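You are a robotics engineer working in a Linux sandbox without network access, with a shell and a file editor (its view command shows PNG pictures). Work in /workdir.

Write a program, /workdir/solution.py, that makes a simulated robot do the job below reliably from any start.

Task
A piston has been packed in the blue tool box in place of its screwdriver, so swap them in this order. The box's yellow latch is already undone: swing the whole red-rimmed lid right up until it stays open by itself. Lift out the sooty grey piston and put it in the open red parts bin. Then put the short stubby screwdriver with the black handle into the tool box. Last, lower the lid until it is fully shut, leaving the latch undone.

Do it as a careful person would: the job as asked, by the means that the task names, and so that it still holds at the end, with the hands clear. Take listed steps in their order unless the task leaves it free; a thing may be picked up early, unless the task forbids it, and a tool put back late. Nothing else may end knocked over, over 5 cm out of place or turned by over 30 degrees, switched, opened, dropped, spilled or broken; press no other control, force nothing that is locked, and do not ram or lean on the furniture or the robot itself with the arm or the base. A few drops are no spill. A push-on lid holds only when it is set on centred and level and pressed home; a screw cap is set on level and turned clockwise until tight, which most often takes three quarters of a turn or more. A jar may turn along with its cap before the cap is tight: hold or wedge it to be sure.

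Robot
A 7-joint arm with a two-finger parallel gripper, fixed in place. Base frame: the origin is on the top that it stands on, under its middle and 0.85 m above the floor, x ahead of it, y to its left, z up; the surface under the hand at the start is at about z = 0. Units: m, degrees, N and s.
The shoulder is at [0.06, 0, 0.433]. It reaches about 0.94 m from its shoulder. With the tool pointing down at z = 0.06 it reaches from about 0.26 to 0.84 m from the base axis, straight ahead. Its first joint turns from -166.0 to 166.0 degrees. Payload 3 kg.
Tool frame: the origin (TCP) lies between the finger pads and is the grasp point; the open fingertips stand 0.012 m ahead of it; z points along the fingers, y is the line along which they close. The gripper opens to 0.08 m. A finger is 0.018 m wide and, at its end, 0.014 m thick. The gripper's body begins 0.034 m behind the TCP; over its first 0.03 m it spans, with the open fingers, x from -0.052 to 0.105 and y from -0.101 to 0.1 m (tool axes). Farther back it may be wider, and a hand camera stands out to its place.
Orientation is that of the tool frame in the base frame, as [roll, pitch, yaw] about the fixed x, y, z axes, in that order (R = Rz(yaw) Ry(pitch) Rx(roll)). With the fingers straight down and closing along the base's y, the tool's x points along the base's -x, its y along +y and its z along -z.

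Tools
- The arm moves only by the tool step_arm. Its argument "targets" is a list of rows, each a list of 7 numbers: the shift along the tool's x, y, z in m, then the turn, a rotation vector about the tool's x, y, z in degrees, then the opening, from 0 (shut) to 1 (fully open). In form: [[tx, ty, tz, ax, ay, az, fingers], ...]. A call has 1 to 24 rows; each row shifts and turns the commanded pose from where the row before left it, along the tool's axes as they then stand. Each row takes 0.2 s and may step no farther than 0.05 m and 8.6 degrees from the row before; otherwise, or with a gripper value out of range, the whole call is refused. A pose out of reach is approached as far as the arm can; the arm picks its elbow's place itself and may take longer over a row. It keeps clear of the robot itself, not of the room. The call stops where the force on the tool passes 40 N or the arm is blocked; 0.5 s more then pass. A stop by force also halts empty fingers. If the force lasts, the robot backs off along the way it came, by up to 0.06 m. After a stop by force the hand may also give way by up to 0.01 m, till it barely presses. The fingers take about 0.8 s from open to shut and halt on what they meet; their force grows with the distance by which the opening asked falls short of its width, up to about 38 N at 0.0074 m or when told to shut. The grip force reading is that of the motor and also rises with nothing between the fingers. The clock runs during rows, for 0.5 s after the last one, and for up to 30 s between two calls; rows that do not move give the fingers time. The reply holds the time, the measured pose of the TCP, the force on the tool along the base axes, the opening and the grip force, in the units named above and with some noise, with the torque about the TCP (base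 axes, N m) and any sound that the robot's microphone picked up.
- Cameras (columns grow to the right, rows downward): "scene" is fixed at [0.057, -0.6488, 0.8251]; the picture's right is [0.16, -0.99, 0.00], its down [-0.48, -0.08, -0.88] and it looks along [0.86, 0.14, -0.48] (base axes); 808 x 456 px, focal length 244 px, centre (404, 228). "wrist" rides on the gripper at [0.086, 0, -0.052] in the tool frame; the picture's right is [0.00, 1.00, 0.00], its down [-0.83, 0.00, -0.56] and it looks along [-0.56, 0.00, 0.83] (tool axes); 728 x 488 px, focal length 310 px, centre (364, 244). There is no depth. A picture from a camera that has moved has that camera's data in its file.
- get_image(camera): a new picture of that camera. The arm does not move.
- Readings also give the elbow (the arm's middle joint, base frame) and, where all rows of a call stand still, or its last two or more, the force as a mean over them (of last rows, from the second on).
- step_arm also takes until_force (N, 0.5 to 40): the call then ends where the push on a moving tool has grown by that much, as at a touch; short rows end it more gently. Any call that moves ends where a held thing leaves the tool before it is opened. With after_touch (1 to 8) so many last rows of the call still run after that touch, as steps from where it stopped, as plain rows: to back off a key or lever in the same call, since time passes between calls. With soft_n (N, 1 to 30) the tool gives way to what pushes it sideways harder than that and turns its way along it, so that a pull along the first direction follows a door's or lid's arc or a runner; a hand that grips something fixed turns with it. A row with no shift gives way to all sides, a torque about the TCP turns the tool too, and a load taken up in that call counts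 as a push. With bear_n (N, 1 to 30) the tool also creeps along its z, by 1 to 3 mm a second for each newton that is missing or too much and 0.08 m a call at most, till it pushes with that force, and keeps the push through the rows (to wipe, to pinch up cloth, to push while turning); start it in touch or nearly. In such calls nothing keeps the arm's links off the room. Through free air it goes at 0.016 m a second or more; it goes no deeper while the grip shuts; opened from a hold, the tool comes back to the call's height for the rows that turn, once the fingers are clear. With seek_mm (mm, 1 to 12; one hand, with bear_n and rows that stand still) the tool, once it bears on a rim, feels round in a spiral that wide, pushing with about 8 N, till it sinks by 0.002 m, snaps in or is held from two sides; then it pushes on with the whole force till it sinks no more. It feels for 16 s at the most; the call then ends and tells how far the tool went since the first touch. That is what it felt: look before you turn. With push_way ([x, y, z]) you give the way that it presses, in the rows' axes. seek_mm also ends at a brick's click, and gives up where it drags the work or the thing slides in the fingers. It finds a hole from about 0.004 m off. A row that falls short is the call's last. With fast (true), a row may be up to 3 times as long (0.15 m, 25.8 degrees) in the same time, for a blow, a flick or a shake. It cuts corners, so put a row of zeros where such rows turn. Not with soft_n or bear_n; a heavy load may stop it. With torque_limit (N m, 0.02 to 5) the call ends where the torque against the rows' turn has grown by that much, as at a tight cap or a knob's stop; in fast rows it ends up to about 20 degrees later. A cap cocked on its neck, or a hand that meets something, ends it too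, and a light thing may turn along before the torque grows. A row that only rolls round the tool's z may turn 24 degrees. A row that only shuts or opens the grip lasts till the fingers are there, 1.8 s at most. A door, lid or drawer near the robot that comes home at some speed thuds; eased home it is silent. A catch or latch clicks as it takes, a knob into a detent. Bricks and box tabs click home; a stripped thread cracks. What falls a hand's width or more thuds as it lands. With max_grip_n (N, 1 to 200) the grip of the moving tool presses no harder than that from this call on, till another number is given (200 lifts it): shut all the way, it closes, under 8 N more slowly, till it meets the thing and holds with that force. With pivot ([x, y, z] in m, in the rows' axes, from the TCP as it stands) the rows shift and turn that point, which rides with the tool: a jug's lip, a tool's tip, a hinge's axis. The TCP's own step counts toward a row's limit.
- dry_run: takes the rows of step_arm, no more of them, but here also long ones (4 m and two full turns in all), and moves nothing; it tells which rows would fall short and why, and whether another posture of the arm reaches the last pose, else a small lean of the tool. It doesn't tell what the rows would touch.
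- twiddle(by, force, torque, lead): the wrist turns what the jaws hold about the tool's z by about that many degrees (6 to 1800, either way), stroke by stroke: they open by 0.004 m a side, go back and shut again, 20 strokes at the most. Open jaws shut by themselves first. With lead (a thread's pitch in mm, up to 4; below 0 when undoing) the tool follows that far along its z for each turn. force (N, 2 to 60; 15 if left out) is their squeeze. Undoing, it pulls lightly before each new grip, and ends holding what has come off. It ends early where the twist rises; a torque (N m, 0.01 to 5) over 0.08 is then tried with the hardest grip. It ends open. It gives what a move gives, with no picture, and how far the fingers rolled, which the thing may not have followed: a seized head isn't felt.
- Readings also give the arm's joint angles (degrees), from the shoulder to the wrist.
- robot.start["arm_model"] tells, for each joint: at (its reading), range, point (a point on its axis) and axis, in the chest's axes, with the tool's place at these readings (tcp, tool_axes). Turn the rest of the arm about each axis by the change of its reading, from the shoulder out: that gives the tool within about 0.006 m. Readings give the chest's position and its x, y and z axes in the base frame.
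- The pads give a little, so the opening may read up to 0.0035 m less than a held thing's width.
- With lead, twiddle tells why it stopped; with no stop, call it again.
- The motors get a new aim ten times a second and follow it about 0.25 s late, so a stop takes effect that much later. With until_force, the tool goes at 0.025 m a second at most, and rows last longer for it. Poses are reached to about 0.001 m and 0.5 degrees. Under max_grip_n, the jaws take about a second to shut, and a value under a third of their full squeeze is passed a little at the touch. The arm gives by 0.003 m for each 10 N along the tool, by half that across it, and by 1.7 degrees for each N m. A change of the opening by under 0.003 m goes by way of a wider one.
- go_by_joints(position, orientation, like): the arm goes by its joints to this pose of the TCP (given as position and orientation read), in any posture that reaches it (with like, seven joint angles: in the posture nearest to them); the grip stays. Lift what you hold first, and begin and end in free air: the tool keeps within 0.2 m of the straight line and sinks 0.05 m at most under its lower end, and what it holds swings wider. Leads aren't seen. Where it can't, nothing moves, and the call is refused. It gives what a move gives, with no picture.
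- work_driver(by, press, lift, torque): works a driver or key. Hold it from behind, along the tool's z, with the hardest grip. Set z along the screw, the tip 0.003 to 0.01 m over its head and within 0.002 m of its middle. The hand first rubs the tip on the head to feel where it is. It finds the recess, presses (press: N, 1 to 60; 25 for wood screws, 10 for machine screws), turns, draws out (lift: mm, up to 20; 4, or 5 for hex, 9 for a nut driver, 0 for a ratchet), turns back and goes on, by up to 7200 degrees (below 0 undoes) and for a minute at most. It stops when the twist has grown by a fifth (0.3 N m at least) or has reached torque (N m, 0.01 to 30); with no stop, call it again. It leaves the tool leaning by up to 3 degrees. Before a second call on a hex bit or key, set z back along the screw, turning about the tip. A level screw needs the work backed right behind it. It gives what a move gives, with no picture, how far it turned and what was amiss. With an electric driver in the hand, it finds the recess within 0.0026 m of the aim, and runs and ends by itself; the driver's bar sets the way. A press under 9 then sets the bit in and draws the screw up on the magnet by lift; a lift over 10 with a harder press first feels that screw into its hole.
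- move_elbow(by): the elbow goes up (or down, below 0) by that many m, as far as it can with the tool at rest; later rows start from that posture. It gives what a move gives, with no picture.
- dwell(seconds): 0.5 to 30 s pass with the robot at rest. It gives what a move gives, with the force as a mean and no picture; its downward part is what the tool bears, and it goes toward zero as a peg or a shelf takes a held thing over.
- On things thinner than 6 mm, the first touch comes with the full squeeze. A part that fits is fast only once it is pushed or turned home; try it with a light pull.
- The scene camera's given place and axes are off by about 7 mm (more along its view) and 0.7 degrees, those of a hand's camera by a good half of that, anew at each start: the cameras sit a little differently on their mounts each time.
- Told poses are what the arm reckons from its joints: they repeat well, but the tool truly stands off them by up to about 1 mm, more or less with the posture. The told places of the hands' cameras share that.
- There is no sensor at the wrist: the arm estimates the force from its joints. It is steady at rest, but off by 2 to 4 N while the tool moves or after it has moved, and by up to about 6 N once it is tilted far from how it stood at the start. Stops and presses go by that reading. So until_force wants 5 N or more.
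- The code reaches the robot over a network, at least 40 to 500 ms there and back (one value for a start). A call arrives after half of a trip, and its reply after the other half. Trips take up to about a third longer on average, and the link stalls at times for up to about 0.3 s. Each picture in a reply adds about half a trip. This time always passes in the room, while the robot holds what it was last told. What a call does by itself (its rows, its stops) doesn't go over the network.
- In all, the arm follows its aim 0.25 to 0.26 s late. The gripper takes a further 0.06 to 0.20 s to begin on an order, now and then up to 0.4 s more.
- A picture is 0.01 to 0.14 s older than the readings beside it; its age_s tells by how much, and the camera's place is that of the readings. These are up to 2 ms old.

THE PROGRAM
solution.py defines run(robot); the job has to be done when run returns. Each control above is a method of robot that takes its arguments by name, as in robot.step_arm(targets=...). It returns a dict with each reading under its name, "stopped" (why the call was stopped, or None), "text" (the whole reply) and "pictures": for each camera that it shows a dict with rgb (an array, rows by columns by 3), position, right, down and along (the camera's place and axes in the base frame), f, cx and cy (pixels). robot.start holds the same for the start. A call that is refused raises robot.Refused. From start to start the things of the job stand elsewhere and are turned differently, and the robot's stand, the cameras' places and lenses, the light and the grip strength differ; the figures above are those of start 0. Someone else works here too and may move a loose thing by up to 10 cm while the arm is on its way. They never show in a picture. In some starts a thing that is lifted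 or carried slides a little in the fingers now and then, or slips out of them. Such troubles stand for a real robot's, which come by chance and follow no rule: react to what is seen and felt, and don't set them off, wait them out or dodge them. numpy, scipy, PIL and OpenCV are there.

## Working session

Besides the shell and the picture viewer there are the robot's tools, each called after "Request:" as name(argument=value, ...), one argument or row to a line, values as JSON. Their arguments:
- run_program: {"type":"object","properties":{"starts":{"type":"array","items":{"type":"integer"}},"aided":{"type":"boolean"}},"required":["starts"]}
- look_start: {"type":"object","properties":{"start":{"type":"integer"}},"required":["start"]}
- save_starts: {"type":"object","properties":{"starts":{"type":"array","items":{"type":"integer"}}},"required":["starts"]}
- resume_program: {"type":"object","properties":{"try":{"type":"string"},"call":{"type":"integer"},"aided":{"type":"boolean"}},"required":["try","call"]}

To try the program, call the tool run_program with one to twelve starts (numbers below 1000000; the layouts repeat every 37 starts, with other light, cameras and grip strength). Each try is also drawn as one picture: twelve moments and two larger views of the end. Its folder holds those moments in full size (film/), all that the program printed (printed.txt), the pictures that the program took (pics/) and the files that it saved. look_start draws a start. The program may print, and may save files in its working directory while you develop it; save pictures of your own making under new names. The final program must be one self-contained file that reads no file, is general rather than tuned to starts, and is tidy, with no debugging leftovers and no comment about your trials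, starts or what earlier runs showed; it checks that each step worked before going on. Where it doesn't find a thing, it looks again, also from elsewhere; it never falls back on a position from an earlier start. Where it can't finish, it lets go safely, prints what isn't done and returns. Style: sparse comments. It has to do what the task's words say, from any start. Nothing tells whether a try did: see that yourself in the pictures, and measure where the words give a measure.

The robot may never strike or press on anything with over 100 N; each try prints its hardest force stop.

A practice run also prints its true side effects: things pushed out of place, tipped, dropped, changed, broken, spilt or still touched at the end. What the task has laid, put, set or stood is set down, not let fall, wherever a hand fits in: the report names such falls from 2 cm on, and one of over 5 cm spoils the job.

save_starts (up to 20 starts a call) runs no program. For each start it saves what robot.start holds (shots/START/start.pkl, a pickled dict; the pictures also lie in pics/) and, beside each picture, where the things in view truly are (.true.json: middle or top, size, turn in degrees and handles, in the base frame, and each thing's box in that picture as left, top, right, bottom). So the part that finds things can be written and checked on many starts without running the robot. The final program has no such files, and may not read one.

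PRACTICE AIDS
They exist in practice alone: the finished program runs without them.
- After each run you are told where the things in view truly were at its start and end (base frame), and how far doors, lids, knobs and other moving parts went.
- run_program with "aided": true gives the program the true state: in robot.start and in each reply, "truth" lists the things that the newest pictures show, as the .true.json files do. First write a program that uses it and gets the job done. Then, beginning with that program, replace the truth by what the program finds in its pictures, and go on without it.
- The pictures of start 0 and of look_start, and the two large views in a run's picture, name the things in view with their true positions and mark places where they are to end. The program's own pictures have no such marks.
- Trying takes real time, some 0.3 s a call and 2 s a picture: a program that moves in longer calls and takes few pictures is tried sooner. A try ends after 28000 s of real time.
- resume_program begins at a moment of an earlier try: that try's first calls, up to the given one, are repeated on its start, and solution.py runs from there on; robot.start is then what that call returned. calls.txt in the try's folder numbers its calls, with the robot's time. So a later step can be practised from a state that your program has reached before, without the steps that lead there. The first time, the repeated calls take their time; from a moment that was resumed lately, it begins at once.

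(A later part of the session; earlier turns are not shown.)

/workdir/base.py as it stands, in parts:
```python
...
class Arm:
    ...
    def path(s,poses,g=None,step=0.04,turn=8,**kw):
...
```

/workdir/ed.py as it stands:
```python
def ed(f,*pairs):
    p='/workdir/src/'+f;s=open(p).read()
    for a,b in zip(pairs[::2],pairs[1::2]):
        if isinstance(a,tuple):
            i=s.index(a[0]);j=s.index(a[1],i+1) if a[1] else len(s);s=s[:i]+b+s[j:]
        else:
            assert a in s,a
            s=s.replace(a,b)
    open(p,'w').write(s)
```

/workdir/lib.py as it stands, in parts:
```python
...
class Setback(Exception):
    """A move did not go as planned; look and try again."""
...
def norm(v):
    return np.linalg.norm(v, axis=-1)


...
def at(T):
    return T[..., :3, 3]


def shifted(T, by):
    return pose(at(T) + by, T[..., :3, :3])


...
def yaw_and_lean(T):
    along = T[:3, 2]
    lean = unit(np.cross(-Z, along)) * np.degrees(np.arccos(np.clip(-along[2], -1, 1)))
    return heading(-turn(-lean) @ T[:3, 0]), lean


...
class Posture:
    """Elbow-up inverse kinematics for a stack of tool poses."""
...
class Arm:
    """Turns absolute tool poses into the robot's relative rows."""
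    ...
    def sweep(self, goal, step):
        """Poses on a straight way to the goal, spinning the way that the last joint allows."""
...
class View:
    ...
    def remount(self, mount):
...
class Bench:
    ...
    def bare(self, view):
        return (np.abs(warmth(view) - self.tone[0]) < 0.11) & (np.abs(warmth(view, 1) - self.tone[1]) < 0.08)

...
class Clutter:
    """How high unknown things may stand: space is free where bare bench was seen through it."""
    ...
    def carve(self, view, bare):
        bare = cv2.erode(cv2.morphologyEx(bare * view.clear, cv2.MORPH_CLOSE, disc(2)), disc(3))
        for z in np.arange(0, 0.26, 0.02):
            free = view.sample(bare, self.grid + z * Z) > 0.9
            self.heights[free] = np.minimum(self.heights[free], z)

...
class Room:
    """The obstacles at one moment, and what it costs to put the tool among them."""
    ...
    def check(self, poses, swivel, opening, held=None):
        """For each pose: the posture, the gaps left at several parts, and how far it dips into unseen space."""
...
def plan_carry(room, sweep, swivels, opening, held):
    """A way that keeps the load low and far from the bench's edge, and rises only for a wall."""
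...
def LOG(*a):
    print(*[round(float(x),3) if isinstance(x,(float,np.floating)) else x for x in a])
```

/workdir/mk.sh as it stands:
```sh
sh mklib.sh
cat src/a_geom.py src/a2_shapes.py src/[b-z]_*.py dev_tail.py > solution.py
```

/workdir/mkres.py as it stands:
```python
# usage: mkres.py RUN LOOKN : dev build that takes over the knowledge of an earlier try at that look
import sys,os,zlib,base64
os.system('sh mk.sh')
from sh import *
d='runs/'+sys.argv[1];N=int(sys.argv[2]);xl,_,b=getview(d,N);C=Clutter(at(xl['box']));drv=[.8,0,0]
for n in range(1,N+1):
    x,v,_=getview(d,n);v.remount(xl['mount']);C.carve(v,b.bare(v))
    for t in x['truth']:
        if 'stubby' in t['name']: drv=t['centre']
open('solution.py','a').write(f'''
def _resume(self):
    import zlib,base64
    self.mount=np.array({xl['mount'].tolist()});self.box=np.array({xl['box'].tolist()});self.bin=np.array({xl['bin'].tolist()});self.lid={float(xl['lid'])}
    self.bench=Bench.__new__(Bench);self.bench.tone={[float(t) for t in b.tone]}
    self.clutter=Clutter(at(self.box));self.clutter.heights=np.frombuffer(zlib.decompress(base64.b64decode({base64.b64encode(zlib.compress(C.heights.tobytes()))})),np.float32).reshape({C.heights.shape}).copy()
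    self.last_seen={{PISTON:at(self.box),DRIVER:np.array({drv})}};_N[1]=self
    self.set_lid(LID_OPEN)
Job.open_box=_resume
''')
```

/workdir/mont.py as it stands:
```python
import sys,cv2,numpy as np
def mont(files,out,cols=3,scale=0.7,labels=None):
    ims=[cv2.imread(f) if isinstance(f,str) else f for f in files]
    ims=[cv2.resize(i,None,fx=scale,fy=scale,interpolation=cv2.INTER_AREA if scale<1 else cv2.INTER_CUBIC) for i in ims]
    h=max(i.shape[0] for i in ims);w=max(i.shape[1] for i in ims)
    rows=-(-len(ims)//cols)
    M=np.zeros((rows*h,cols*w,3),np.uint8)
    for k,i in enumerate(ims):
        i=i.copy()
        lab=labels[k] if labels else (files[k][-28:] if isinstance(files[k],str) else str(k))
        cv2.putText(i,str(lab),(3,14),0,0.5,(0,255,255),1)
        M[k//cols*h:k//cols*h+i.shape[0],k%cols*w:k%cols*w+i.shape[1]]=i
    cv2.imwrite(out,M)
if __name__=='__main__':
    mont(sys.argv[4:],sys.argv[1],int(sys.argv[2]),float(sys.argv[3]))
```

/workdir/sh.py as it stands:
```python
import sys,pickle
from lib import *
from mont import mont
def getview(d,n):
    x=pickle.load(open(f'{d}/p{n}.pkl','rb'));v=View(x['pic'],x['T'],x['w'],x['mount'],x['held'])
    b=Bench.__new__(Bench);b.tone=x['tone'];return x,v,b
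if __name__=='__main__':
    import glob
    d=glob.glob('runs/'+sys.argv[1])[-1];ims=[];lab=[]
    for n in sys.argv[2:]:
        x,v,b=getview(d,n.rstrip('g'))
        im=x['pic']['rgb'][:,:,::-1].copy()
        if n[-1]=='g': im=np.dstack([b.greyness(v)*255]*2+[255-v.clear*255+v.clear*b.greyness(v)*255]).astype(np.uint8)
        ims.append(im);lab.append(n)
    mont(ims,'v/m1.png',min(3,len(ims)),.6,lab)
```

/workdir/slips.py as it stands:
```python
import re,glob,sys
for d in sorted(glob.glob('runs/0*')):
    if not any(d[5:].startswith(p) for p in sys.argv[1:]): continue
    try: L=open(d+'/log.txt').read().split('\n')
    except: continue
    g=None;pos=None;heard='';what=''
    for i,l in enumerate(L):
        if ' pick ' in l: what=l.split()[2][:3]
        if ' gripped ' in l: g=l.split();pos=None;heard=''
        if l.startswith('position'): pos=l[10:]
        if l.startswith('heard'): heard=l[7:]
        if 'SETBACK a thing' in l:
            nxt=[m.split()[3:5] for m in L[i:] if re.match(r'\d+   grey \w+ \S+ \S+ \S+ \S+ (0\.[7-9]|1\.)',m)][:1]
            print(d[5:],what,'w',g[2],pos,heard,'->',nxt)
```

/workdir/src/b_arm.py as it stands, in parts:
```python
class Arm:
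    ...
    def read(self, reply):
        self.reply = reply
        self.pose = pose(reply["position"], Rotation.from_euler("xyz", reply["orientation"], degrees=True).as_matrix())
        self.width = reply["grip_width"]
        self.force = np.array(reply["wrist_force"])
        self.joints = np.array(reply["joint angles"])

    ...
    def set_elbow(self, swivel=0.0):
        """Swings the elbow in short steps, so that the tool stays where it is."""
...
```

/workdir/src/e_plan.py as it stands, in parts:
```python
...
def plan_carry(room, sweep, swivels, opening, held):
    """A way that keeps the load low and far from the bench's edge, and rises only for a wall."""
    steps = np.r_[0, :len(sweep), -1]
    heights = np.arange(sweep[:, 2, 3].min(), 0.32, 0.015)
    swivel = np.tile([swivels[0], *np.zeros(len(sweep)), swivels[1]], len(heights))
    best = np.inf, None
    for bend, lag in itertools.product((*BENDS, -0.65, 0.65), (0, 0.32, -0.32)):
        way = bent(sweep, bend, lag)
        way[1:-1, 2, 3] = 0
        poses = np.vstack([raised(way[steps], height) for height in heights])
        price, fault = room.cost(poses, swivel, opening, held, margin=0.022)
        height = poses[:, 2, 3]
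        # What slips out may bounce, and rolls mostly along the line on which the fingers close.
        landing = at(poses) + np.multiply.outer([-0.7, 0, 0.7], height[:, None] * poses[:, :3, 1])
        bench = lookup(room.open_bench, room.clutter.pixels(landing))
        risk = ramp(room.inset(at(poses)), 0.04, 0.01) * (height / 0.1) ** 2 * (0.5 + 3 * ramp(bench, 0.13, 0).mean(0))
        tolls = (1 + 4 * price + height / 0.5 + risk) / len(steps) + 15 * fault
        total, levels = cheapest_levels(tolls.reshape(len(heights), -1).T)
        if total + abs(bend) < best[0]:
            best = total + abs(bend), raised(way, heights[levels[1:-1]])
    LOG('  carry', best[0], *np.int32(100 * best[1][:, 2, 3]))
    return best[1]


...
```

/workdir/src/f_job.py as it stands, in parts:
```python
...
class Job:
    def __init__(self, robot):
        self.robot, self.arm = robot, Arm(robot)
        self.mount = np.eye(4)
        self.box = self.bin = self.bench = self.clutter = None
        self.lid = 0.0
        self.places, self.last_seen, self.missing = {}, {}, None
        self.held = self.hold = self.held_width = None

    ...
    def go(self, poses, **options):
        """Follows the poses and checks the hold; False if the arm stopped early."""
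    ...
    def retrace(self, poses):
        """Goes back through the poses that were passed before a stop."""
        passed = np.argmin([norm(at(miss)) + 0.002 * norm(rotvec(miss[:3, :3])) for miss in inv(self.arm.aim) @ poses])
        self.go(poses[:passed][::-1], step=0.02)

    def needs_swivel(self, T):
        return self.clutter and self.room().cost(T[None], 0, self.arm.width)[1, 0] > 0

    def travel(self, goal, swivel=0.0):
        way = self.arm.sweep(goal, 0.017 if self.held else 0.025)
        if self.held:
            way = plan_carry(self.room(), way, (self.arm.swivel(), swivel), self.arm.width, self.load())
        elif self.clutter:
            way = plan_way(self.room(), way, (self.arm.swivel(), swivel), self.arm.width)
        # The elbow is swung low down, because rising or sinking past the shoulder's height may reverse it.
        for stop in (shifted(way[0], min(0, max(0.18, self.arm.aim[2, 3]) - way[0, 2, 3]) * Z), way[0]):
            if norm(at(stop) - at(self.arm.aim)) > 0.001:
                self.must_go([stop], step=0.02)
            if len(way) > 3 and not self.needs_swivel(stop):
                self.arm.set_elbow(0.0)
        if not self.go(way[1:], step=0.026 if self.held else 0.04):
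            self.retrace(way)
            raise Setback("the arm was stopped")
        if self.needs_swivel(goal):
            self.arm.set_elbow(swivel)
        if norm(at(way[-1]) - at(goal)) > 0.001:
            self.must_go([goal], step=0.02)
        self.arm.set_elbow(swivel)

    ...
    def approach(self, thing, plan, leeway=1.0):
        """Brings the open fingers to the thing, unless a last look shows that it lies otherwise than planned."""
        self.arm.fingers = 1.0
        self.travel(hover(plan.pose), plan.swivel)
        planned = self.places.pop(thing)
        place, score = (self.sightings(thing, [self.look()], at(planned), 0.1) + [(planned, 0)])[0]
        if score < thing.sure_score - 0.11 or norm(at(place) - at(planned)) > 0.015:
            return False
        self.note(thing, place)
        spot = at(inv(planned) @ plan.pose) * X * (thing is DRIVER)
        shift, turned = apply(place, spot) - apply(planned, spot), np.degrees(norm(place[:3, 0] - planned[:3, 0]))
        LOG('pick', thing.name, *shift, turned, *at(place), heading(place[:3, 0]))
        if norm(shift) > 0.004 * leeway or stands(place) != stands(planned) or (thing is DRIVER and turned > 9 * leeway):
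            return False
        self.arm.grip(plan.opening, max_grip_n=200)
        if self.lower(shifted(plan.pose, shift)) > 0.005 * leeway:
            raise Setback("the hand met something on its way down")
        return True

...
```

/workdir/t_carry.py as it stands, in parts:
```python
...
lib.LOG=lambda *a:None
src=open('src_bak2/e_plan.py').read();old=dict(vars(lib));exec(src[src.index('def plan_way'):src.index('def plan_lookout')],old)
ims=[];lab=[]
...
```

Request:
run_program(
  starts=[196,199,206,207],
  aided=true,
)

```text
start 196: the program ran to its end; ended at 425 s after 142 calls; force stops 0; side effects: none; picture: runs/038_start196/film.png
truly, at the start (base frame, m): tool box lid middle [0.45, 0.004, 0.096], turned to -0.0 degrees (shut 0.0, open 100.0); stubby screwdriver middle [0.854, -0.044, 0.017], turned -155.0 degrees; clear organiser cover middle [0.451, 0.004, 0.118], turned to -0.0 degrees (shut 0.0, open 85.0); yellow latch middle [0.429, -0.093, 0.102], turned to 79.8 degrees (shut 0.0, open 80.0); left red clip middle [0.474, -0.066, 0.104], turned to -0.0 degrees (shut 0.0, open 80.0); right red clip middle [0.524, -0.066, 0.104], turned to -0.0 degrees (shut 0.0, open 80.0); blue tool box middle [0.45, 0.0, 0.044], turned 0.0 degrees
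truly, at the end (base frame, m): tool box lid middle [0.452, 0.009, 0.096], turned to -0.0 degrees (shut 0.0, open 100.0); clear organiser cover middle [0.454, 0.008, 0.118], turned to -0.0 degrees (shut 0.0, open 85.0); left red clip middle [0.477, -0.061, 0.104], turned to 0.0 degrees (shut 0.0, open 80.0); yellow latch middle [0.432, -0.088, 0.102], turned to 79.9 degrees (shut 0.0, open 80.0); right red clip middle [0.527, -0.06, 0.104], turned to 0.0 degrees (shut 0.0, open 80.0); blue tool box middle [0.452, 0.005, 0.044], turned 0.0 degrees; open grease tin middle [0.49, 0.16, 0.018], turned 0.0 degrees; new air filter middle [0.35, 0.15, 0.027], turned 4.0 degrees; measuring jug middle [0.37, 0.3, 0.073], turned 20.0 degrees; parts bin middle [0.726, 0.146, 0.063], turned 17.0 degrees; new spark plug middle [0.18, 0.16, 0.044], turned 0.0 degrees; spark plug stand middle [0.18, 0.16, 0.011], turned 0.0 degrees
truly, parts that move: tool box lid turns from 0 (shut) to 100 (open) degrees: -0 at the start, -0 to 100 on the way, -0 at the end; clear organiser cover turns from 0 (shut) to 85 (open) degrees: -0 at the start, -0 to 0.4 on the way, -0 at the end; yellow latch turns from 0 (shut) to 80 (open) degrees: 79.8 at the start, 79.5 to 80 on the way, 79.9 at the end; left red clip turns from 0 (shut) to 80 (open) degrees: -0 at the start, -0 to -0 on the way, 0 at the end; right red clip turns from 0 (shut) to 80 (open) degrees: -0 at the start, -0 to -0 on the way, 0 at the end; degreaser bottle trigger turns from 0 (shut) to 20 (open) degrees: -0 at the start, -0 to -0 on the way, -0 at the end; kitchen scale tare button slides from 0 (shut) to 2 (open) mm: -0 at the start, -0 to -0 on the way, -0 at the end

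start 199: the program ran to its end; ended at 617 s after 206 calls; force stops 0; side effects: none; picture: runs/038_start199/film.png
truly, at the start (base frame, m): tool box lid middle [0.55, 0.004, 0.096], turned to -0.0 degrees (shut 0.0, open 100.0); stubby screwdriver middle [0.886, -0.013, 0.017], turned -83.0 degrees; yellow latch middle [0.529, -0.093, 0.102], turned to 79.8 degrees (shut 0.0, open 80.0); clear organiser cover middle [0.551, 0.004, 0.118], turned to -0.0 degrees (shut 0.0, open 85.0); left red clip middle [0.574, -0.066, 0.104], turned to -0.0 degrees (shut 0.0, open 80.0); right red clip middle [0.624, -0.066, 0.104], turned to -0.0 degrees (shut 0.0, open 80.0); blue tool box middle [0.55, 0.0, 0.044], turned 0.0 degrees
truly, at the end (base frame, m): tool box lid middle [0.545, 0.002, 0.096], turned to -0.0 degrees (shut 0.0, open 100.0); sooty piston middle [0.854, 0.199, 0.028], turned 31.0 degrees; clear organiser cover middle [0.547, 0.002, 0.118], turned to -0.0 degrees (shut 0.0, open 85.0); left red clip middle [0.569, -0.068, 0.104], turned to -0.0 degrees (shut 0.0, open 80.0); yellow latch middle [0.524, -0.095, 0.101], turned to 78.4 degrees (shut 0.0, open 80.0); right red clip middle [0.619, -0.068, 0.104], turned to -0.0 degrees (shut 0.0, open 80.0); blue tool box middle [0.545, -0.002, 0.044], turned 0.0 degrees; new air filter middle [0.45, 0.15, 0.027], turned 4.0 degrees; open grease tin middle [0.59, 0.16, 0.018], turned 0.0 degrees; measuring jug middle [0.47, 0.3, 0.073], turned 20.0 degrees; new spark plug middle [0.28, 0.16, 0.044], turned 0.0 degrees; spark plug stand middle [0.28, 0.16, 0.011], turned 0.0 degrees; parts bin middle [0.813, 0.223, 0.063], turned 116.0 degrees
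truly, parts that move: tool box lid turns from 0 (shut) to 100 (open) degrees: -0 at the start, -0 to 100 on the way, -0 at the end; yellow latch turns from 0 (shut) to 80 (open) degrees: 79.8 at the start, 76.9 to 79.8 on the way, 78.4 at the end; clear organiser cover turns from 0 (shut) to 85 (open) degrees: -0 at the start, -0 to 0.4 on the way, -0 at the end; left red clip turns from 0 (shut) to 80 (open) degrees: -0 at the start, -0 to -0 on the way, -0 at the end; right red clip turns from 0 (shut) to 80 (open) degrees: -0 at the start, -0 to -0 on the way, -0 at the end; degreaser bottle trigger turns from 0 (shut) to 20 (open) degrees: -0 at the start, -0 to -0 on the way, -0 at the end; kitchen scale tare button slides from 0 (shut) to 2 (open) mm: -0 at the start, -0 to -0 on the way, -0 at the end

start 206: the program ran to its end; ended at 328 s after 129 calls; force stops 0; side effects: tool box was pushed out of place; picture: runs/038_start206/film.png
truly, at the start (base frame, m): tool box lid middle [0.45, 0.004, 0.096], turned to -0.0 degrees (shut 0.0, open 100.0); parts bin top [0.734, 0.207, 0.004], turned -47.0 degrees; stubby screwdriver middle [0.855, -0.097, 0.017], turned -148.0 degrees; clear organiser cover middle [0.451, 0.004, 0.118], turned to -0.0 degrees (shut 0.0, open 85.0); left red clip middle [0.474, -0.066, 0.104], turned to -0.0 degrees (shut 0.0, open 80.0); yellow latch middle [0.429, -0.093, 0.102], turned to 79.8 degrees (shut 0.0, open 80.0); right red clip middle [0.524, -0.066, 0.104], turned to -0.0 degrees (shut 0.0, open 80.0); blue tool box middle [0.45, 0.0, 0.044], turned 0.0 degrees; new air filter middle [0.35, 0.15, 0.027], turned 4.0 degrees; open grease tin middle [0.49, 0.16, 0.018], turned 0.0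 degrees
truly, at the end (base frame, m): tool box lid middle [0.401, 0.027, 0.096], turned to -0.0 degrees (shut 0.0, open 100.0); sooty piston middle [0.796, 0.266, 0.024], turned -151.0 degrees; parts bin top [0.732, 0.21, 0.004], turned -48.0 degrees; clear organiser cover middle [0.402, 0.028, 0.118], turned to -0.0 degrees (shut 0.0, open 85.0); left red clip middle [0.447, -0.03, 0.104], turned to 0.0 degrees (shut 0.0, open 80.0); yellow latch middle [0.414, -0.071, 0.102], turned to 79.6 degrees (shut 0.0, open 80.0); right red clip middle [0.495, -0.013, 0.104], turned to 0.0 degrees (shut 0.0, open 80.0); blue tool box middle [0.402, 0.024, 0.044], turned 20.0 degrees; new air filter middle [0.35, 0.15, 0.027], turned 4.0 degrees; open grease tin middle [0.487, 0.165, 0.018], turned -3.0 degrees; measuring jug middle [0.37, 0.3, 0.073], turned 20.0 degrees; new spark plug middle [0.18, 0.16, 0.044], turned 0.0 degrees; spark plug stand middle [0.18, 0.16, 0.011], turned 0.0 degrees; degreaser bottle middle [0.17, 0.3, 0.112], turned 20.0 degrees
truly, parts that move: tool box lid turns from 0 (shut) to 100 (open) degrees: -0 at the start, -0 to 100 on the way, -0 at the end; clear organiser cover turns from 0 (shut) to 85 (open) degrees: -0 at the start, -0 to 0.4 on the way, -0 at the end; left red clip turns from 0 (shut) to 80 (open) degrees: -0 at the start, -0 to -0 on the way, 0 at the end; yellow latch turns from 0 (shut) to 80 (open) degrees: 79.8 at the start, 79.1 to 80 on the way, 79.6 at the end; right red clip turns from 0 (shut) to 80 (open) degrees: -0 at the start, -0 to -0 on the way, 0 at the end; kitchen scale tare button slides from 0 (shut) to 2 (open) mm: -0 at the start, -0 to -0 on the way, -0 at the end; degreaser bottle trigger turns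 from 0 (shut) to 20 (open) degrees: -0 at the start, -0 to -0 on the way, -0 at the end

start 207: the program ran to its end; ended at 1131 s after 300 calls; force stops 0; side effects: none; picture: runs/038_start207/film.png
truly, at the start (base frame, m): tool box lid middle [0.45, 0.004, 0.096], turned to -0.0 degrees (shut 0.0, open 100.0); stubby screwdriver middle [0.874, 0.032, 0.017], turned 112.0 degrees; lid middle [0.49, 0.51, 0.216], turned 10.0 degrees; bottom right small-parts cabinet drawer middle [0.096, 0.545, 0.449], slid to 0.0 (shut 0.0, open 0.125); third right small-parts cabinet drawer middle [0.096, 0.545, 0.522], slid to 0.0 (shut 0.0, open 0.125); measuring jug middle [0.37, 0.3, 0.073], turned 20.0 degrees; second right small-parts cabinet drawer middle [0.096, 0.545, 0.595], slid to 0.0 (shut 0.0, open 0.125); degreaser bottle middle [0.17, 0.3, 0.112], turned 20.0 degrees; motor oil bottle middle [0.49, 0.51, 0.112], turned 10.0 degrees; kitchen scale tare button middle [0.305, 0.404, 0.019], slid to -0.0 (shut 0.0, open 0.002); ultrasonic bath plug middle [0.15, 0.618, 0.16], turned 0.0 degrees; kitchen scale middle [0.25, 0.49, 0.009], turned 0.0 degrees; new air filter middle [0.35, 0.15, 0.027], turned 4.0 degrees
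truly, at the end (base frame, m): tool box lid middle [0.449, 0.093, 0.156], turned to 100.0 degrees (shut 0.0, open 100.0); stubby screwdriver middle [0.874, 0.032, 0.017], turned 112.0 degrees; right red clip middle [0.523, 0.113, 0.222], turned to -0.0 degrees (shut 0.0, open 80.0); left red clip middle [0.473, 0.113, 0.222], turned to -0.0 degrees (shut 0.0, open 80.0); yellow latch middle [0.428, 0.116, 0.25], turned to 80.0 degrees (shut 0.0, open 80.0); clear organiser cover middle [0.45, 0.115, 0.152], turned to 0.4 degrees (shut 0.0, open 85.0); blue tool box middle [0.448, 0.001, 0.044], turned 0.0 degrees; open grease tin middle [0.49, 0.16, 0.018], turned 0.0 degrees; parts bin middle [0.686, 0.2, 0.063], turned -70.0 degrees; new air filter middle [0.35, 0.15, 0.027], turned 4.0 degrees; measuring jug middle [0.37, 0.3, 0.073], turned 20.0 degrees
truly, parts that move: tool box lid turns from 0 (shut) to 100 (open) degrees: -0 at the start, -0 to 100 on the way, 100 at the end; bottom right small-parts cabinet drawer slides from 0 (shut) to 125 (open) mm: 0 at the start, 0 to 0 on the way, 0 at the end; third right small-parts cabinet drawer slides from 0 (shut) to 125 (open) mm: 0 at the start, 0 to 0 on the way, 0 at the end; second right small-parts cabinet drawer slides from 0 (shut) to 125 (open) mm: 0 at the start, 0 to 0 on the way, 0 at the end; kitchen scale tare button slides from 0 (shut) to 2 (open) mm: -0 at the start, -0 to -0 on the way, -0 at the end; clear organiser cover turns from 0 (shut) to 85 (open) degrees: -0 at the start, -0 to 0.4 on the way, 0.4 at the end; left red clip turns from 0 (shut) to 80 (open) degrees: -0 at the start, -0 to -0 on the way, -0 at the end; yellow latch turns from 0 (shut) to 80 (open) degrees: 79.8 at the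 start, 79.5 to 80 on the way, 80 at the end
Stopped because the piston could not be brought to its place. Not done: put the piston into the parts bin; put the screwdriver into the tool box; shut the lid.
```

```bash
cd /workdir; python slips.py 038; python sm.py 038_start206 | cut -c1-500;  grep -E "^[0-9]+ |^stopped|^position|^wrist_force" runs/038_start206/log.txt | grep -v -E "grey|shut|open|truth stub" | awk '$1>125 && $1<235 || $1 ~ /^[a-z]/' | cut -c1-190 | head -50
```

```text
038_start199 scr w 0.0353 [0.7155, -0.0419, 0.1363]  -> [['0.6840', '-0.0892']]
038_start206 pis w 0.0445 [0.7011, 0.1733, 0.1485]  -> [['0.7951', '0.2681']]
038_start207 pis w 0.0398 [0.7144, 0.0634, 0.1478]  -> [['0.5915', '0.0674']]
038_start206 pick-p@11[-0.9 -0.2 0] STOP@113:clock: 113.1 short(1 0 27 F-1 -1 2) SETBACK:the hand met something pick-p@15[0.1 -0.5 0] w44.5 STOP@176:clock: 176.4 SETBACK:a thing slipped out pick-s@21[-1.1 0.5 0] w39.7 put.19(-5 5 -2.2) put.70(0 2 0.3) 
position: [0.4502, -0.0041, 0.0639]
wrist_force: [-0.7, -1.0, 2.2]
stopped in row 13: the force on the tool changed by as much as was asked; the commanded pose now lies on the row's line, as far along as the tool got 0.0003 -0.0008 -0.0094
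126 look 13 0.4490 0.0577 0.3041 90.1
126    truth sooty piston [0.505, -0.014, 0.028] -8.0 0
126   way 3.0 0.3040
129 look 14 0.5060 0.0468 0.3043 90.1
129    truth sooty piston [0.505, -0.014, 0.028] -8.0 0
129   search 0.7006 0.0000 -0.0000 0.6887 0.2136 0.0413 -40.5 9.4 17.1
129   search 4.5 0.0000 0.0000 0.5036 -0.0153 0.0404 74.2 -13.3 -17.1
129   search 5.2 0.0000 9.2 0.4962 -0.0140 0.0397 81.2 -13.0 -17.8
129   way 2.7 0.3040
147 look 15 0.4978 -0.0113 0.1768 74.4
147    truth sooty piston [0.505, -0.014, 0.028] -8.0 0
147 pick piston 0.0003 0.0007 0.0000 0.0000 0.5051 -0.0145 0.0275 30.9
157 lowered -0.0004 0.0000 -0.0002 -0.8000 -1.8 1.0
158 gripped 0.0445 -0.0020 -0.0000 0.0157 0.1478 -0.0000 -0.9890 -0.8000 -0.6000 8.0
160   search 0.1485 0.0000 0.0000 0.6847 0.2097 0.0449 -43.0 8.7 10.5
160   carry 6.2 18 18 18 17 15 12 12 12 12 12 12 12 12 12 15 18 18 18 18 14 18
176 STOP clock: 176.4
position: [0.7011, 0.1733, 0.1485]
wrist_force: [0.2, -1.2, 1.6]
stopped in row 8: the held thing left the tool; the commanded pose is now the measured one -0.0397 -0.0152 0.0255
178 SETBACK a thing slipped out of the fingers
181   way 2.4 0.3040
182 elbow 0.0000 0.2611
184 look 16 0.7701 0.1611 0.3035 -51.3
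184    truth sooty piston [0.796, 0.266, 0.024] -151.0 90
184 bin 0.4851 0.8544 0.7330 0.2116 -48.6
184   way 3.0 0.3040
187 look 17 0.6900 0.1040 0.3034 -51.3
187    truth sooty piston [0.796, 0.266, 0.024] -151.0 90
187 bin 0.5577 0.8334 0.7325 0.2112 -48.2
187   way 3.0 0.3040
194 look 18 0.4486 -0.0180 0.3003 90.2
194    truth sooty piston [0.796, 0.266, 0.024] -151.0 90
194 box 0.4490 0.0027 0.0000 -0.1067 100.0
194   way 3.0 0.3040
200 elbow 0.0000 0.6297
200 look 19 0.7017 0.2336 0.3039 90.1
200    truth sooty piston [0.796, 0.266, 0.024] -151.0 90
200   way 3.4 0.3040
204 look 20 0.7575 0.3188 0.3040 120.2
204    truth sooty piston [0.796, 0.266, 0.024] -151.0 90
204   search 4.7 0.0000 0.0000 0.8746 -0.0840 0.0202 -165.6 0.4605 -18.0
204   search 4.9 0.0000 -0.0000 0.8722 -0.0803 0.0183 24.9 8.8 -19.8
204   way 3.0 0.3040
218 elbow 0.0000 11.2
220 elbow 0.0000 0.2520
220 look 21 0.8694 -0.0843 0.1581 -165.7
```

```bash
cd /workdir && grep -E "^[0-9]+ " runs/038_start206/log.txt | grep -v -E "grey|shut|open" | awk '($1>95 && $1<124) || ($1>219 && $1<275)' | cut -c1-150 | grep -v -E "^2.*piston"; python sh.py 038_start206 11 21 22
```

```text
103 elbow 14.5 2.2
104 elbow 14.5 6.2
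106 elbow 14.5 13.6
106 look 11 0.4493 -0.0054 0.1746 90.9
106    truth sooty piston [0.45, -0.004, 0.028] 0.0000 0
106    truth stubby screwdriver [0.877, -0.083, 0.016] -148.0 0
106 pick piston 0.0002 0.0011 0.0000 0.0000 0.4491 -0.0042 0.0275 12.3
113 STOP clock: 113.1
113 lowered 0.0011 0.0001 0.0274 -0.7000 -1.0 2.2
113 SETBACK the hand met something on its way down
117   way 2.3 0.3000
119 elbow 0.0000 6.8
120 elbow 0.0000 3.1
121 elbow 0.0000 0.4096
123 look 12 0.4483 -0.0176 0.3003 89.9
123    truth sooty piston [0.505, -0.014, 0.028] -8.0 0
123    truth stubby screwdriver [0.877, -0.083, 0.016] -148.0 0
123 box 0.4490 0.0021 0.0000 0.0000 100.0
123   way 3.0 0.3040
220 elbow 0.0000 0.2520
220 look 21 0.8694 -0.0843 0.1581 -165.7
220    truth stubby screwdriver [0.877, -0.083, 0.016] -148.0 0
220 pick screwdriver -0.0001 0.0018 0.0000 2.1 0.8759 -0.0825 0.0165 -147.9
230 lowered 0.0003 0.0010 -0.0002 -1.7 -1.4 0.5000
231 gripped 0.0397 -0.0004 0.0000 0.0036 -0.9594 -0.0000 -0.2820 -1.3 -1.5 -0.1000
233   search 0.1856 0.0000 -0.0000 0.4470 -0.0193 0.0245 88.3 -13.6 1.9
233   carry 2.5 6 6 6 6 6 6 6 6 6 6 6 6 6 6 6 6 9 10 10 10 12 12 12 12 12 12 16
242 elbow 0.0000 1.0
252 elbow -0.0000 -11.3
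254 elbow -0.0000 -5.4
255 elbow -0.0000 -0.2082
255 look 22 0.4477 -0.0149 0.1621 88.2
255    truth stubby screwdriver [0.447, -0.019, 0.157] 99.0 3
255 put 0.1996 -0.0050 0.0049 0.0000 -2.2
255   carry 1.5 16 16 16 16 16 16 16 16 16 30
260 look 23 0.4481 -0.0169 0.2999 89.7
260    truth stubby screwdriver [0.448, -0.022, 0.295] 101.0 2
260 box 0.4032 0.0223 0.0000 19.7 100.0
260   carry 7.2 30 29 29 29 29
262 look 24 0.4099 0.0043 0.2996 109.5
262    truth stubby screwdriver [0.411, 0.0, 0.295] 120.0 2
262 box 0.4030 0.0237 0.0000 19.5 100.0
262   search 0.2061 0.0000 0.0000 0.4077 0.0021 0.0246 111.9 -14.1 -0.8946
262   carry 1.6 29 16 16 16 16 16 16 16 16 16
273 look 25 0.4074 0.0066 0.1622 112.0
273    truth stubby screwdriver [0.408, 0.002, 0.157] 122.0 4
273 put 0.7061 0.0000 0.0016 0.0000 0.2800
```

View /workdir/v/m1.png

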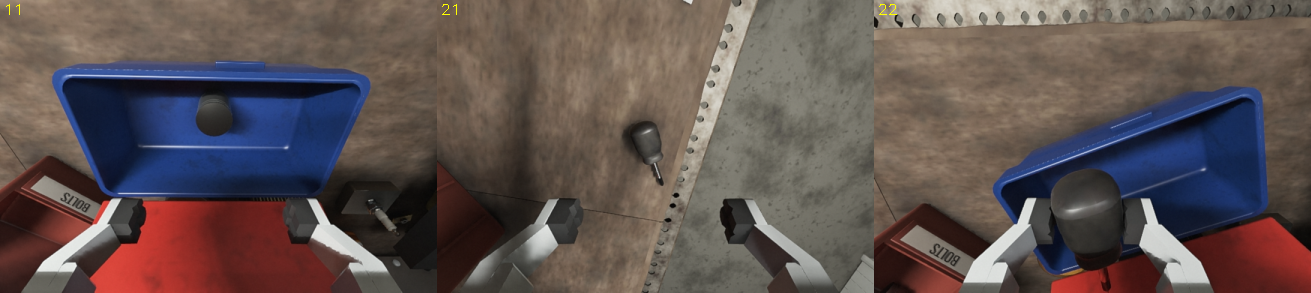

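```bash
cd /workdir && awk '$2>228 && $2<256' runs/038_start206/calls.txt | tr '\n' ';'; cat > /tmp/w.py <<'E'
import lib,glob,pickle
from lib import *
from sh import getview
lib.LOG=print
d='runs/038_start206';xl,_,b=getview(d,21);C=Clutter(at(xl['box']))
for n in range(1,22):
    x,v,_=getview(d,n);v.remount(xl['mount']);C.carve(v,b.bare(v))
x2=getview(d,22)[0]
room=Room(x['box'],x['lid'],x['bin'],C,{})
a=Arm.__new__(Arm);a.aim=shifted(x['T'],-0.095*Z);a.joints=Posture(a.aim).joints[0]
sw=a.sweep(x2['T'],.017)
w=plan_carry(room,sw,(0,0),x2['w'],x2['held']);np.save('/tmp/w.npy',w)
P,g,_=room.check(w,0,x2['w'],x2['held']);g2=room.check(w,-17,x2['w'],x2['held'])[1]
for i in range(0,len(w),2): print(i,np.round(at(w[i]),3),round(yaw_and_lean(w[i])[0]),np.int32(P.joints[i]),np.int32(g[i]*1000)[[0,1,4,6]],int(g2[i,1]*1000))
E
PYTHONPATH=. python /tmp/w.py
```

```text
88 229.8 s step_arm;89 231.2 s step_arm;90 233.3 s step_arm;91 241.6 s go_by_joints;92 247.1 s step_arm;93 250.1 s step_arm;94 251.6 s go_by_joints;95 253.6 s go_by_joints;96 255.2 s go_by_joints;97 255.3 s get_image;Traceback (most recent call last):
  File "/tmp/w.py", line 1, in <module>
    import lib,glob,pickle
  File "/workdir/lib.py", line 7, in <module>
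    import cv2
ModuleNotFoundError: No module named 'cv2'
```

```bash
cd /workdir && cp /tmp/w.py t_w2.py && python t_w2.py
```

```text
  carry 2.5083025532434813 6 6 6 6 6 6 6 6 6 6 6 6 6 6 6 6 9 9 9 9 12 12 12 12 12 12 16
0 [ 0.869 -0.084  0.063] -166 [  -6   76    0   55    4   30 -204] [114  78  30 207] 84
2 [ 0.869 -0.084  0.063] -174 [  -6   76    0   53    2   33 -193] [118  79  30 198] 83
4 [ 0.867 -0.084  0.063] 178 [  -5   76    0   53    0   35 -183] [123  79  30 188] 82
6 [ 0.862 -0.083  0.063] 170 [  -5   75    0   54   -2   36 -173] [127  78  30 176] 80
8 [ 0.851 -0.081  0.063] 162 [  -5   73    0   59   -4   35 -163] [128  75  30 162] 76
10 [ 0.833 -0.078  0.063] 154 [  -5   69    0   65   -6   34 -153] [125  72  30 145] 71
12 [ 0.809 -0.074  0.063] 145 [  -5   64    0   74   -9   31 -142] [118  63  30 124] 65
14 [ 0.776 -0.069  0.063] 137 [  -5   59    0   84  -13   28 -130] [ 98  44  30 102] 48
16 [ 0.736 -0.062  0.093] 129 [  -4   50    0   97  -17   26 -119] [83 28 30 84] 27
18 [ 0.689 -0.055  0.093] 121 [  -4   44    0  107  -22   23 -105] [45 18 30 82] -8
20 [ 0.634 -0.046  0.123] 113 [ -4  35   0 120 -26  22 -92] [37 35 30 53] 6
22 [ 0.575 -0.036  0.123] 105 [ -4  29   0 130 -34  20 -77] [22 25 22 18] -11
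24 [ 0.512 -0.026  0.123] 96 [ -4  24   0 140 -42  18 -60] [27 30 27 22] -34
26 [ 0.448 -0.015  0.162] 88 [ -2  11   0 153 -41  21 -51] [40 39 30 29] 12
```

```bash
cd /workdir && cat > /tmp/e.py <<'E'
from ed import ed
ed('e_plan.py','''    swivel = np.tile([swivels[0], *np.zeros(len(sweep)), swivels[1]], len(heights))
''','''    drift = np.resize([10, -10], len(sweep) - 2)  # the elbow strays a little while the arm moves
    swivel = np.tile([swivels[0], 0, *drift, 0, swivels[1]], len(heights))
''')
ed('f_job.py',
('        if not self.go(way[1:], step','        if self.needs_swivel(goal)'),
'''        leg = 6 if self.held else len(way)
        for first in range(1, len(way), leg):
            if first > 1:
                self.arm.set_elbow(0.0)
            if not self.go(way[first:first + leg], step=0.026 if self.held else 0.04):
                self.retrace(way)
                raise Setback("the arm was stopped")
            LOG('  drift', self.arm.swivel()) if self.held else 0
''')
E
python - <<'E'
import sys;sys.path.insert(0,'/workdir');exec(open('/tmp/e.py').read())
E
sh mk.sh; grep -E "^[0-9]+ " runs/038_start207/log.txt | grep -v -E "shut|open|truth stub|elbow|way| bin " | awk '($1>185 && $1<330)' | cut -c1-130 | head -42
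```

```text
186 lowered -0.0003 -0.0006 -0.0002 -0.5000 0.4000 1.8
186 RAKE 12.5 -0.0800 -0.0300
188 STOP clock: 187.7
200 look 16 0.5435 0.0888 0.3045 73.7
200    truth sooty piston [0.477, 0.01, 0.028] 1.0 0
200   grey piston 0.4759 0.0104 0.0275 -33.3 0.93 | 0.4730 0.0119 0.0240 90.0 0.72 | 0.6108 -0.1522 0.0200 -1.8 0.50 |
203 look 17 0.4766 0.0708 0.3043 89.3
203    truth sooty piston [0.477, 0.01, 0.028] 1.0 0
203   grey piston 0.4759 0.0104 0.0275 12.3 0.96 | 0.4757 0.0084 0.0240 90.9 0.70 |
203   search 1.0 0.0000 -9.8 0.6454 0.2189 0.0426 -61.1 12.3 18.4
203   search 1.2 0.0000 0.0000 0.6745 0.1592 0.0445 111.7 -21.8 5.1
203   search 1.8 0.0000 0.0000 0.6553 0.1601 0.0475 97.2 -19.9 11.3
203   search 3.3 0.0000 36.4 0.4756 0.0103 0.0381 95.5 12.6 -16.2
203   search 3.7 0.0000 34.9 0.4670 0.0110 0.0381 82.9 12.3 -14.3
236 ELBOWFLIP
236 look 18 0.4706 0.0068 0.1743 95.5
236    truth sooty piston [0.477, 0.01, 0.028] 1.0 0
236   grey piston 0.4759 0.0098 0.0275 1.5 0.85 | 0.4794 0.0139 0.0240 105.0 0.71 |
236 pick piston 0.0000 -0.0005 0.0000 0.0000 0.4759 0.0098 0.0275 1.5
246 lowered 0.0006 -0.0002 0.0001 -0.4000 1.4 0.9000
247 gripped 0.0398 0.0018 0.0000 0.0131 -0.1978 -0.0000 -0.9802 -2.1 -0.6000 7.2
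249   search 0.8534 0.0000 -20.4 0.6625 0.2178 0.0460 -65.6 10.8 9.7
249   carry 5.4 16 16 16 15 15 15 13 12 7 7 7 7 7 7 9 9 9 12 16 18 18 18 21 21 21
267 STOP clock: 266.9
268 SETBACK a thing slipped out of the fingers
276 look 19 0.7399 0.1743 0.3036 -21.9
276    truth sooty piston [0.594, 0.068, 0.02] -15.0 90
278 look 20 0.6664 0.1141 0.3039 -21.9
278    truth sooty piston [0.594, 0.068, 0.02] -15.0 90
284 look 21 0.4468 -0.0180 0.3000 89.9
284    truth sooty piston [0.594, 0.068, 0.02] -15.0 90
284 box 0.4470 0.0021 0.0000 -0.4000 100.0
288 look 22 0.7142 0.1255 0.3047 89.5
288    truth sooty piston [0.594, 0.068, 0.02] -15.0 90
288   grey piston 0.5915 0.0674 0.0200 77.1 0.78 | 0.5946 0.0695 0.0235 33.3 0.61 | 0.5352 0.1471 0.0200 72.3 0.55 |
291 look 23 0.5902 0.1292 0.3035 89.7
291    truth sooty piston [0.594, 0.068, 0.02] -15.0 90
291   grey piston 0.5928 0.0677 0.0200 72.0 0.78 | 0.5919 0.0640 0.0235 -0.3000 0.65 |
293 look 24 0.5343 0.2090 0.3038 89.5
293    truth sooty piston [0.594, 0.068, 0.02] -15.0 90
293   grey piston 0.6116 0.2215 0.0240 -159.9 0.49 | 0.5477 0.1714 0.0200 -168.3 0.48 | 0.4373 0.1517 0.0235 -26.7 0.45 |
297 look 25 0.4462 0.0636 0.3034 89.6
```

```bash
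cd /workdir && grep -E "^[0-9]+ " runs/038_start207/log.txt | grep -v -E "shut|open|truth|elbow|way| bin " | awk '($1>1060)' | cut -c1-150 | head -16; grep -c . runs/038_start207/log.txt; N=$(ls runs/038_start207/p*.pkl | wc -l); python sh.py 038_start207 23 23g $N $((N-1)) $((N-1))g $((N-2))
```

```text
1083 look 70 0.5757 0.0437 0.2036 107.4
1083   grey piston 0.5662 0.1190 0.0200 113.4 0.48 | 0.5653 0.1158 0.0235 3.3 0.43 |
1091 look 71 0.5734 0.1250 0.3045 107.6
1091   grey piston 0.5914 0.0662 0.0200 73.5 0.80 | 0.5905 0.0629 0.0235 24.0 0.68 | 0.3868 0.2881 0.0200 86.7 0.46 |
1091   search 1.0 0.0000 -24.1 0.6573 0.2265 0.0414 -66.2 15.9 11.9
1091   search 1.2 0.0000 -26.0 0.6738 0.1620 0.0428 106.0 -20.4 2.9
1091   search 1.4 0.0000 -0.0000 0.6541 0.1588 0.0449 98.7 -22.1 13.1
1091   search 18.5 0.6969 49.0 0.6077 0.0539 0.0277 147.0 19.9 35.8
1091   search 13.7 2.9 9.1 0.5964 0.0674 0.0220 -0.2550 3.5 39.2
1091   search 16.5 0.0000 24.7 0.5619 0.0531 0.0784 107.9 40.7 58.5
1127 look 72 0.5758 0.0433 0.2041 107.6
1127   grey piston 0.5588 0.1249 0.0200 -89.7 0.48 | 0.5561 0.1324 0.0235 16.8 0.37 |
583
```

View /workdir/v/m1.png

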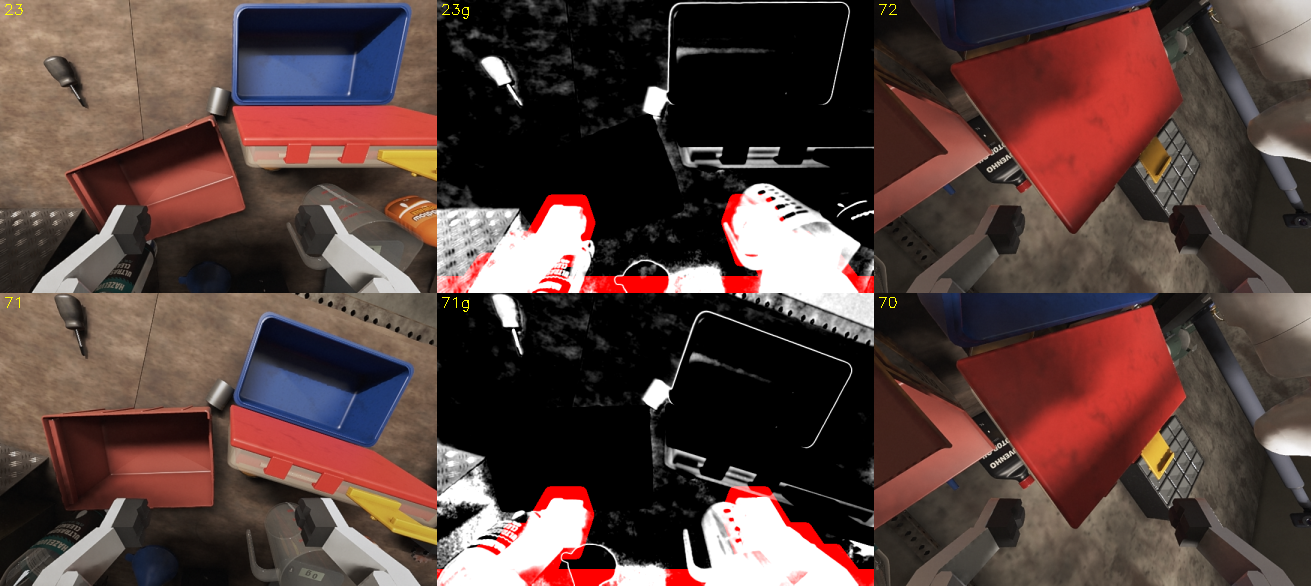

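```bash
cd /workdir && cat > e.py <<'E'
from ed import ed
ed('f_job.py','''norm(at(place) - at(planned)) > 0.015:
            return False
''','''norm(at(place) - at(planned)) > 0.015:
            # A thing that was found again where this look missed it is merely hidden from here.
            place, before, self.unconfirmed = planned, self.unconfirmed, at(planned)
            if before is None or norm(before - at(planned)) > 0.006:
                return False
''',
'self.places, self.last_seen, self.missing = {}, {}, None','self.places, self.last_seen = {}, {}\n        self.missing = self.unconfirmed = None')
E
python e.py && grep -n "drift" src/*.py | cut -c1-90 && python mkres.py 038_start207 23 && awk '$2>289 && $2<292' runs/038_start207/calls.txt
```

```text
src/e_plan.py:382:    drift = np.resize([10, -10], len(sweep) - 2)  # the elbow strays a l
src/e_plan.py:383:    swivel = np.tile([swivels[0], 0, *drift, 0, swivels[1]], len(heights
src/f_job.py:81:            LOG('  drift', self.arm.swivel()) if self.held else 0
99 291.1 s step_arm
100 291.2 s get_image
```

Request:
resume_program(
  try="038_start207",
  call=100,
  aided=true,
)

```text
start 207: the program ran to its end; ended at 839 s after 222 calls; force stops 1, the hardest at 40 N; side effects: none; picture: runs/039_start207/film.png
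truly, at the start (base frame, m): tool box lid middle [0.45, 0.004, 0.096], turned to -0.0 degrees (shut 0.0, open 100.0); stubby screwdriver middle [0.874, 0.032, 0.017], turned 112.0 degrees; lid middle [0.49, 0.51, 0.216], turned 10.0 degrees; bottom right small-parts cabinet drawer middle [0.096, 0.545, 0.449], slid to 0.0 (shut 0.0, open 0.125); third right small-parts cabinet drawer middle [0.096, 0.545, 0.522], slid to 0.0 (shut 0.0, open 0.125); measuring jug middle [0.37, 0.3, 0.073], turned 20.0 degrees; second right small-parts cabinet drawer middle [0.096, 0.545, 0.595], slid to 0.0 (shut 0.0, open 0.125); degreaser bottle middle [0.17, 0.3, 0.112], turned 20.0 degrees; motor oil bottle middle [0.49, 0.51, 0.112], turned 10.0 degrees; kitchen scale tare button middle [0.305, 0.404, 0.019], slid to -0.0 (shut 0.0, open 0.002); ultrasonic bath plug middle [0.15, 0.618, 0.16], turned 0.0 degrees; kitchen scale middle [0.25, 0.49, 0.009], turned 0.0 degrees; new air filter middle [0.35, 0.15, 0.027], turned 4.0 degrees
truly, at the end (base frame, m): tool box lid middle [0.446, 0.005, 0.096], turned to -0.0 degrees (shut 0.0, open 100.0); sooty piston middle [0.652, 0.23, 0.034], turned -145.0 degrees; clear organiser cover middle [0.448, 0.005, 0.118], turned to -0.0 degrees (shut 0.0, open 85.0); left red clip middle [0.47, -0.064, 0.104], turned to 0.0 degrees (shut 0.0, open 80.0); yellow latch middle [0.425, -0.091, 0.102], turned to 79.5 degrees (shut 0.0, open 80.0); right red clip middle [0.52, -0.064, 0.104], turned to 0.0 degrees (shut 0.0, open 80.0); blue tool box middle [0.446, 0.002, 0.044], turned 0.0 degrees; new air filter middle [0.35, 0.15, 0.027], turned 4.0 degrees; open grease tin middle [0.49, 0.16, 0.018], turned 0.0 degrees; measuring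 jug middle [0.37, 0.3, 0.073], turned 20.0 degrees; new spark plug middle [0.18, 0.16, 0.044], turned 0.0 degrees; parts bin middle [0.686, 0.2, 0.063], turned -70.0 degrees; spark plug stand middle [0.18, 0.16, 0.011], turned 0.0 degrees
truly, parts that move: tool box lid turns from 0 (shut) to 100 (open) degrees: -0 at the start, -0 to 100 on the way, -0 at the end; bottom right small-parts cabinet drawer slides from 0 (shut) to 125 (open) mm: 0 at the start, 0 to 0 on the way, 0 at the end; third right small-parts cabinet drawer slides from 0 (shut) to 125 (open) mm: 0 at the start, 0 to 0 on the way, 0 at the end; second right small-parts cabinet drawer slides from 0 (shut) to 125 (open) mm: 0 at the start, 0 to 0 on the way, 0 at the end; kitchen scale tare button slides from 0 (shut) to 2 (open) mm: -0 at the start, -0 to -0 on the way, -0 at the end; clear organiser cover turns from 0 (shut) to 85 (open) degrees: -0 at the start, -0 to 0.4 on the way, -0 at the end; left red clip turns from 0 (shut) to 80 (open) degrees: -0 at the start, -0 to -0 on the way, 0 at the end; yellow latch turns from 0 (shut) to 80 (open) degrees: 79.8 at the start, 79.5 to 80 on the way, 79.5 at the end
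```

```bash
cd /workdir; python slips.py 039; grep -E "^[0-9]+ |^stopped|^position" runs/039_start207/log.txt | grep -E "RAKE|STOP|stopped|position|SETB|gripped|carry|CLING|ASIDE|FLIP|FEEL|put " | cut -c1-110 | head -50; grep drift runs/039_start207/log.txt | awk '{printf "%d ",$3}'
```

```text
039_start207 pis w 0.0345 [0.6373, 0.0006, 0.061]  -> [['0.6184', '0.0083']]
039_start207 pis w 0.0390 [0.6538, 0.0789, 0.1796] thud -> [['0.6576', '0.0354']]
453 STOP clock: 452.9
position: [0.5707, 0.046, 0.0801]
stopped in row 9: the force on the tool changed by as much as was asked; the commanded pose now lies on the ro
453 RAKE 16.9 0.0400 -0.0900
454 STOP clock: 454.1
position: [0.5718, 0.0457, 0.0803]
stopped in row 3: the force on the tool changed by as much as was asked; the commanded pose now lies on the ro
499 gripped 0.0345 0.0002 0.0000 0.0004 0.0000 1.0000 -0.0000 -1.6 0.2000 0.6000
501 STOP clock: 501.1
position: [0.6373, 0.0006, 0.061]
stopped in row 7: the force on the tool passed its limit at 40 N (the readings are from after the stop); the c
503 SETBACK the arm was stopped
505   carry 3.2 16 16 16 16 16 16 16 16 16 16 16 16 16 16 16 30
508 SETBACK a thing slipped out of the fingers
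557 gripped 0.0390 -0.0017 0.0000 0.0090 0.3517 0.0000 -0.9361 -0.8000 -0.1000 1.3
559   carry 5.2 13 17 17 17 17 17 17 17 14 13 13 13 13 13 13 17
567 STOP clock: 567.0
position: [0.6538, 0.0789, 0.1796]
stopped in row 8: the held thing left the tool; the commanded pose is now the measured one -0.0296 -0.0707 -0.
569 SETBACK a thing slipped out of the fingers
612 gripped 0.0398 0.0013 -0.0000 0.0102 -0.2081 0.0000 -0.9781 -1.1 1.1 3.1
614   carry 3.1 10 10 10 18 18 18 18 18 18 18 18 18 18 18 16 16 15 15 15 13 13 13 13 13 13 12 12 18
650 put 0.8259 0.0016 -0.0000 0.0000 0.3867
657 STOP clock: 657.2
position: [0.6657, 0.2174, 0.0613]
stopped in row 4: the force on the tool changed by as much as was asked; the commanded pose now lies on the ro
660 STOP clock: 660.3
position: [0.6657, 0.2172, 0.0612]
stopped in row 5: the force on the tool changed by as much as was asked; the commanded pose now lies on the ro
662 FEEL 0.0178 0.0175
712 gripped 0.0053 0.0468 0.0000 0.0041 -0.9998 0.0000 -0.0176 -1.7 3.7 2.4
714 ASIDE
714   carry 2.8 6 6 6 6 9 9
760 gripped 0.0350 0.0000 -0.0000 0.0008 -1.0000 -0.0000 -0.0000 -2.4 0.3000 1.7
762   carry 2.2 5 5 5 5 5 5 5 5 5 5 7 7 10 10 11 11 14 16 16 16 16 16 16 16
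781 put 0.7282 -0.0023 -0.0000 0.0000 0.0000
789 STOP clock: 788.6
position: [0.4444, -0.0193, 0.0242]
stopped in row 9: the force on the tool changed by as much as was asked; the commanded pose now lies on the ro
-4 -5 -3 -8 -2 1 0 -3 -4 -1 
```

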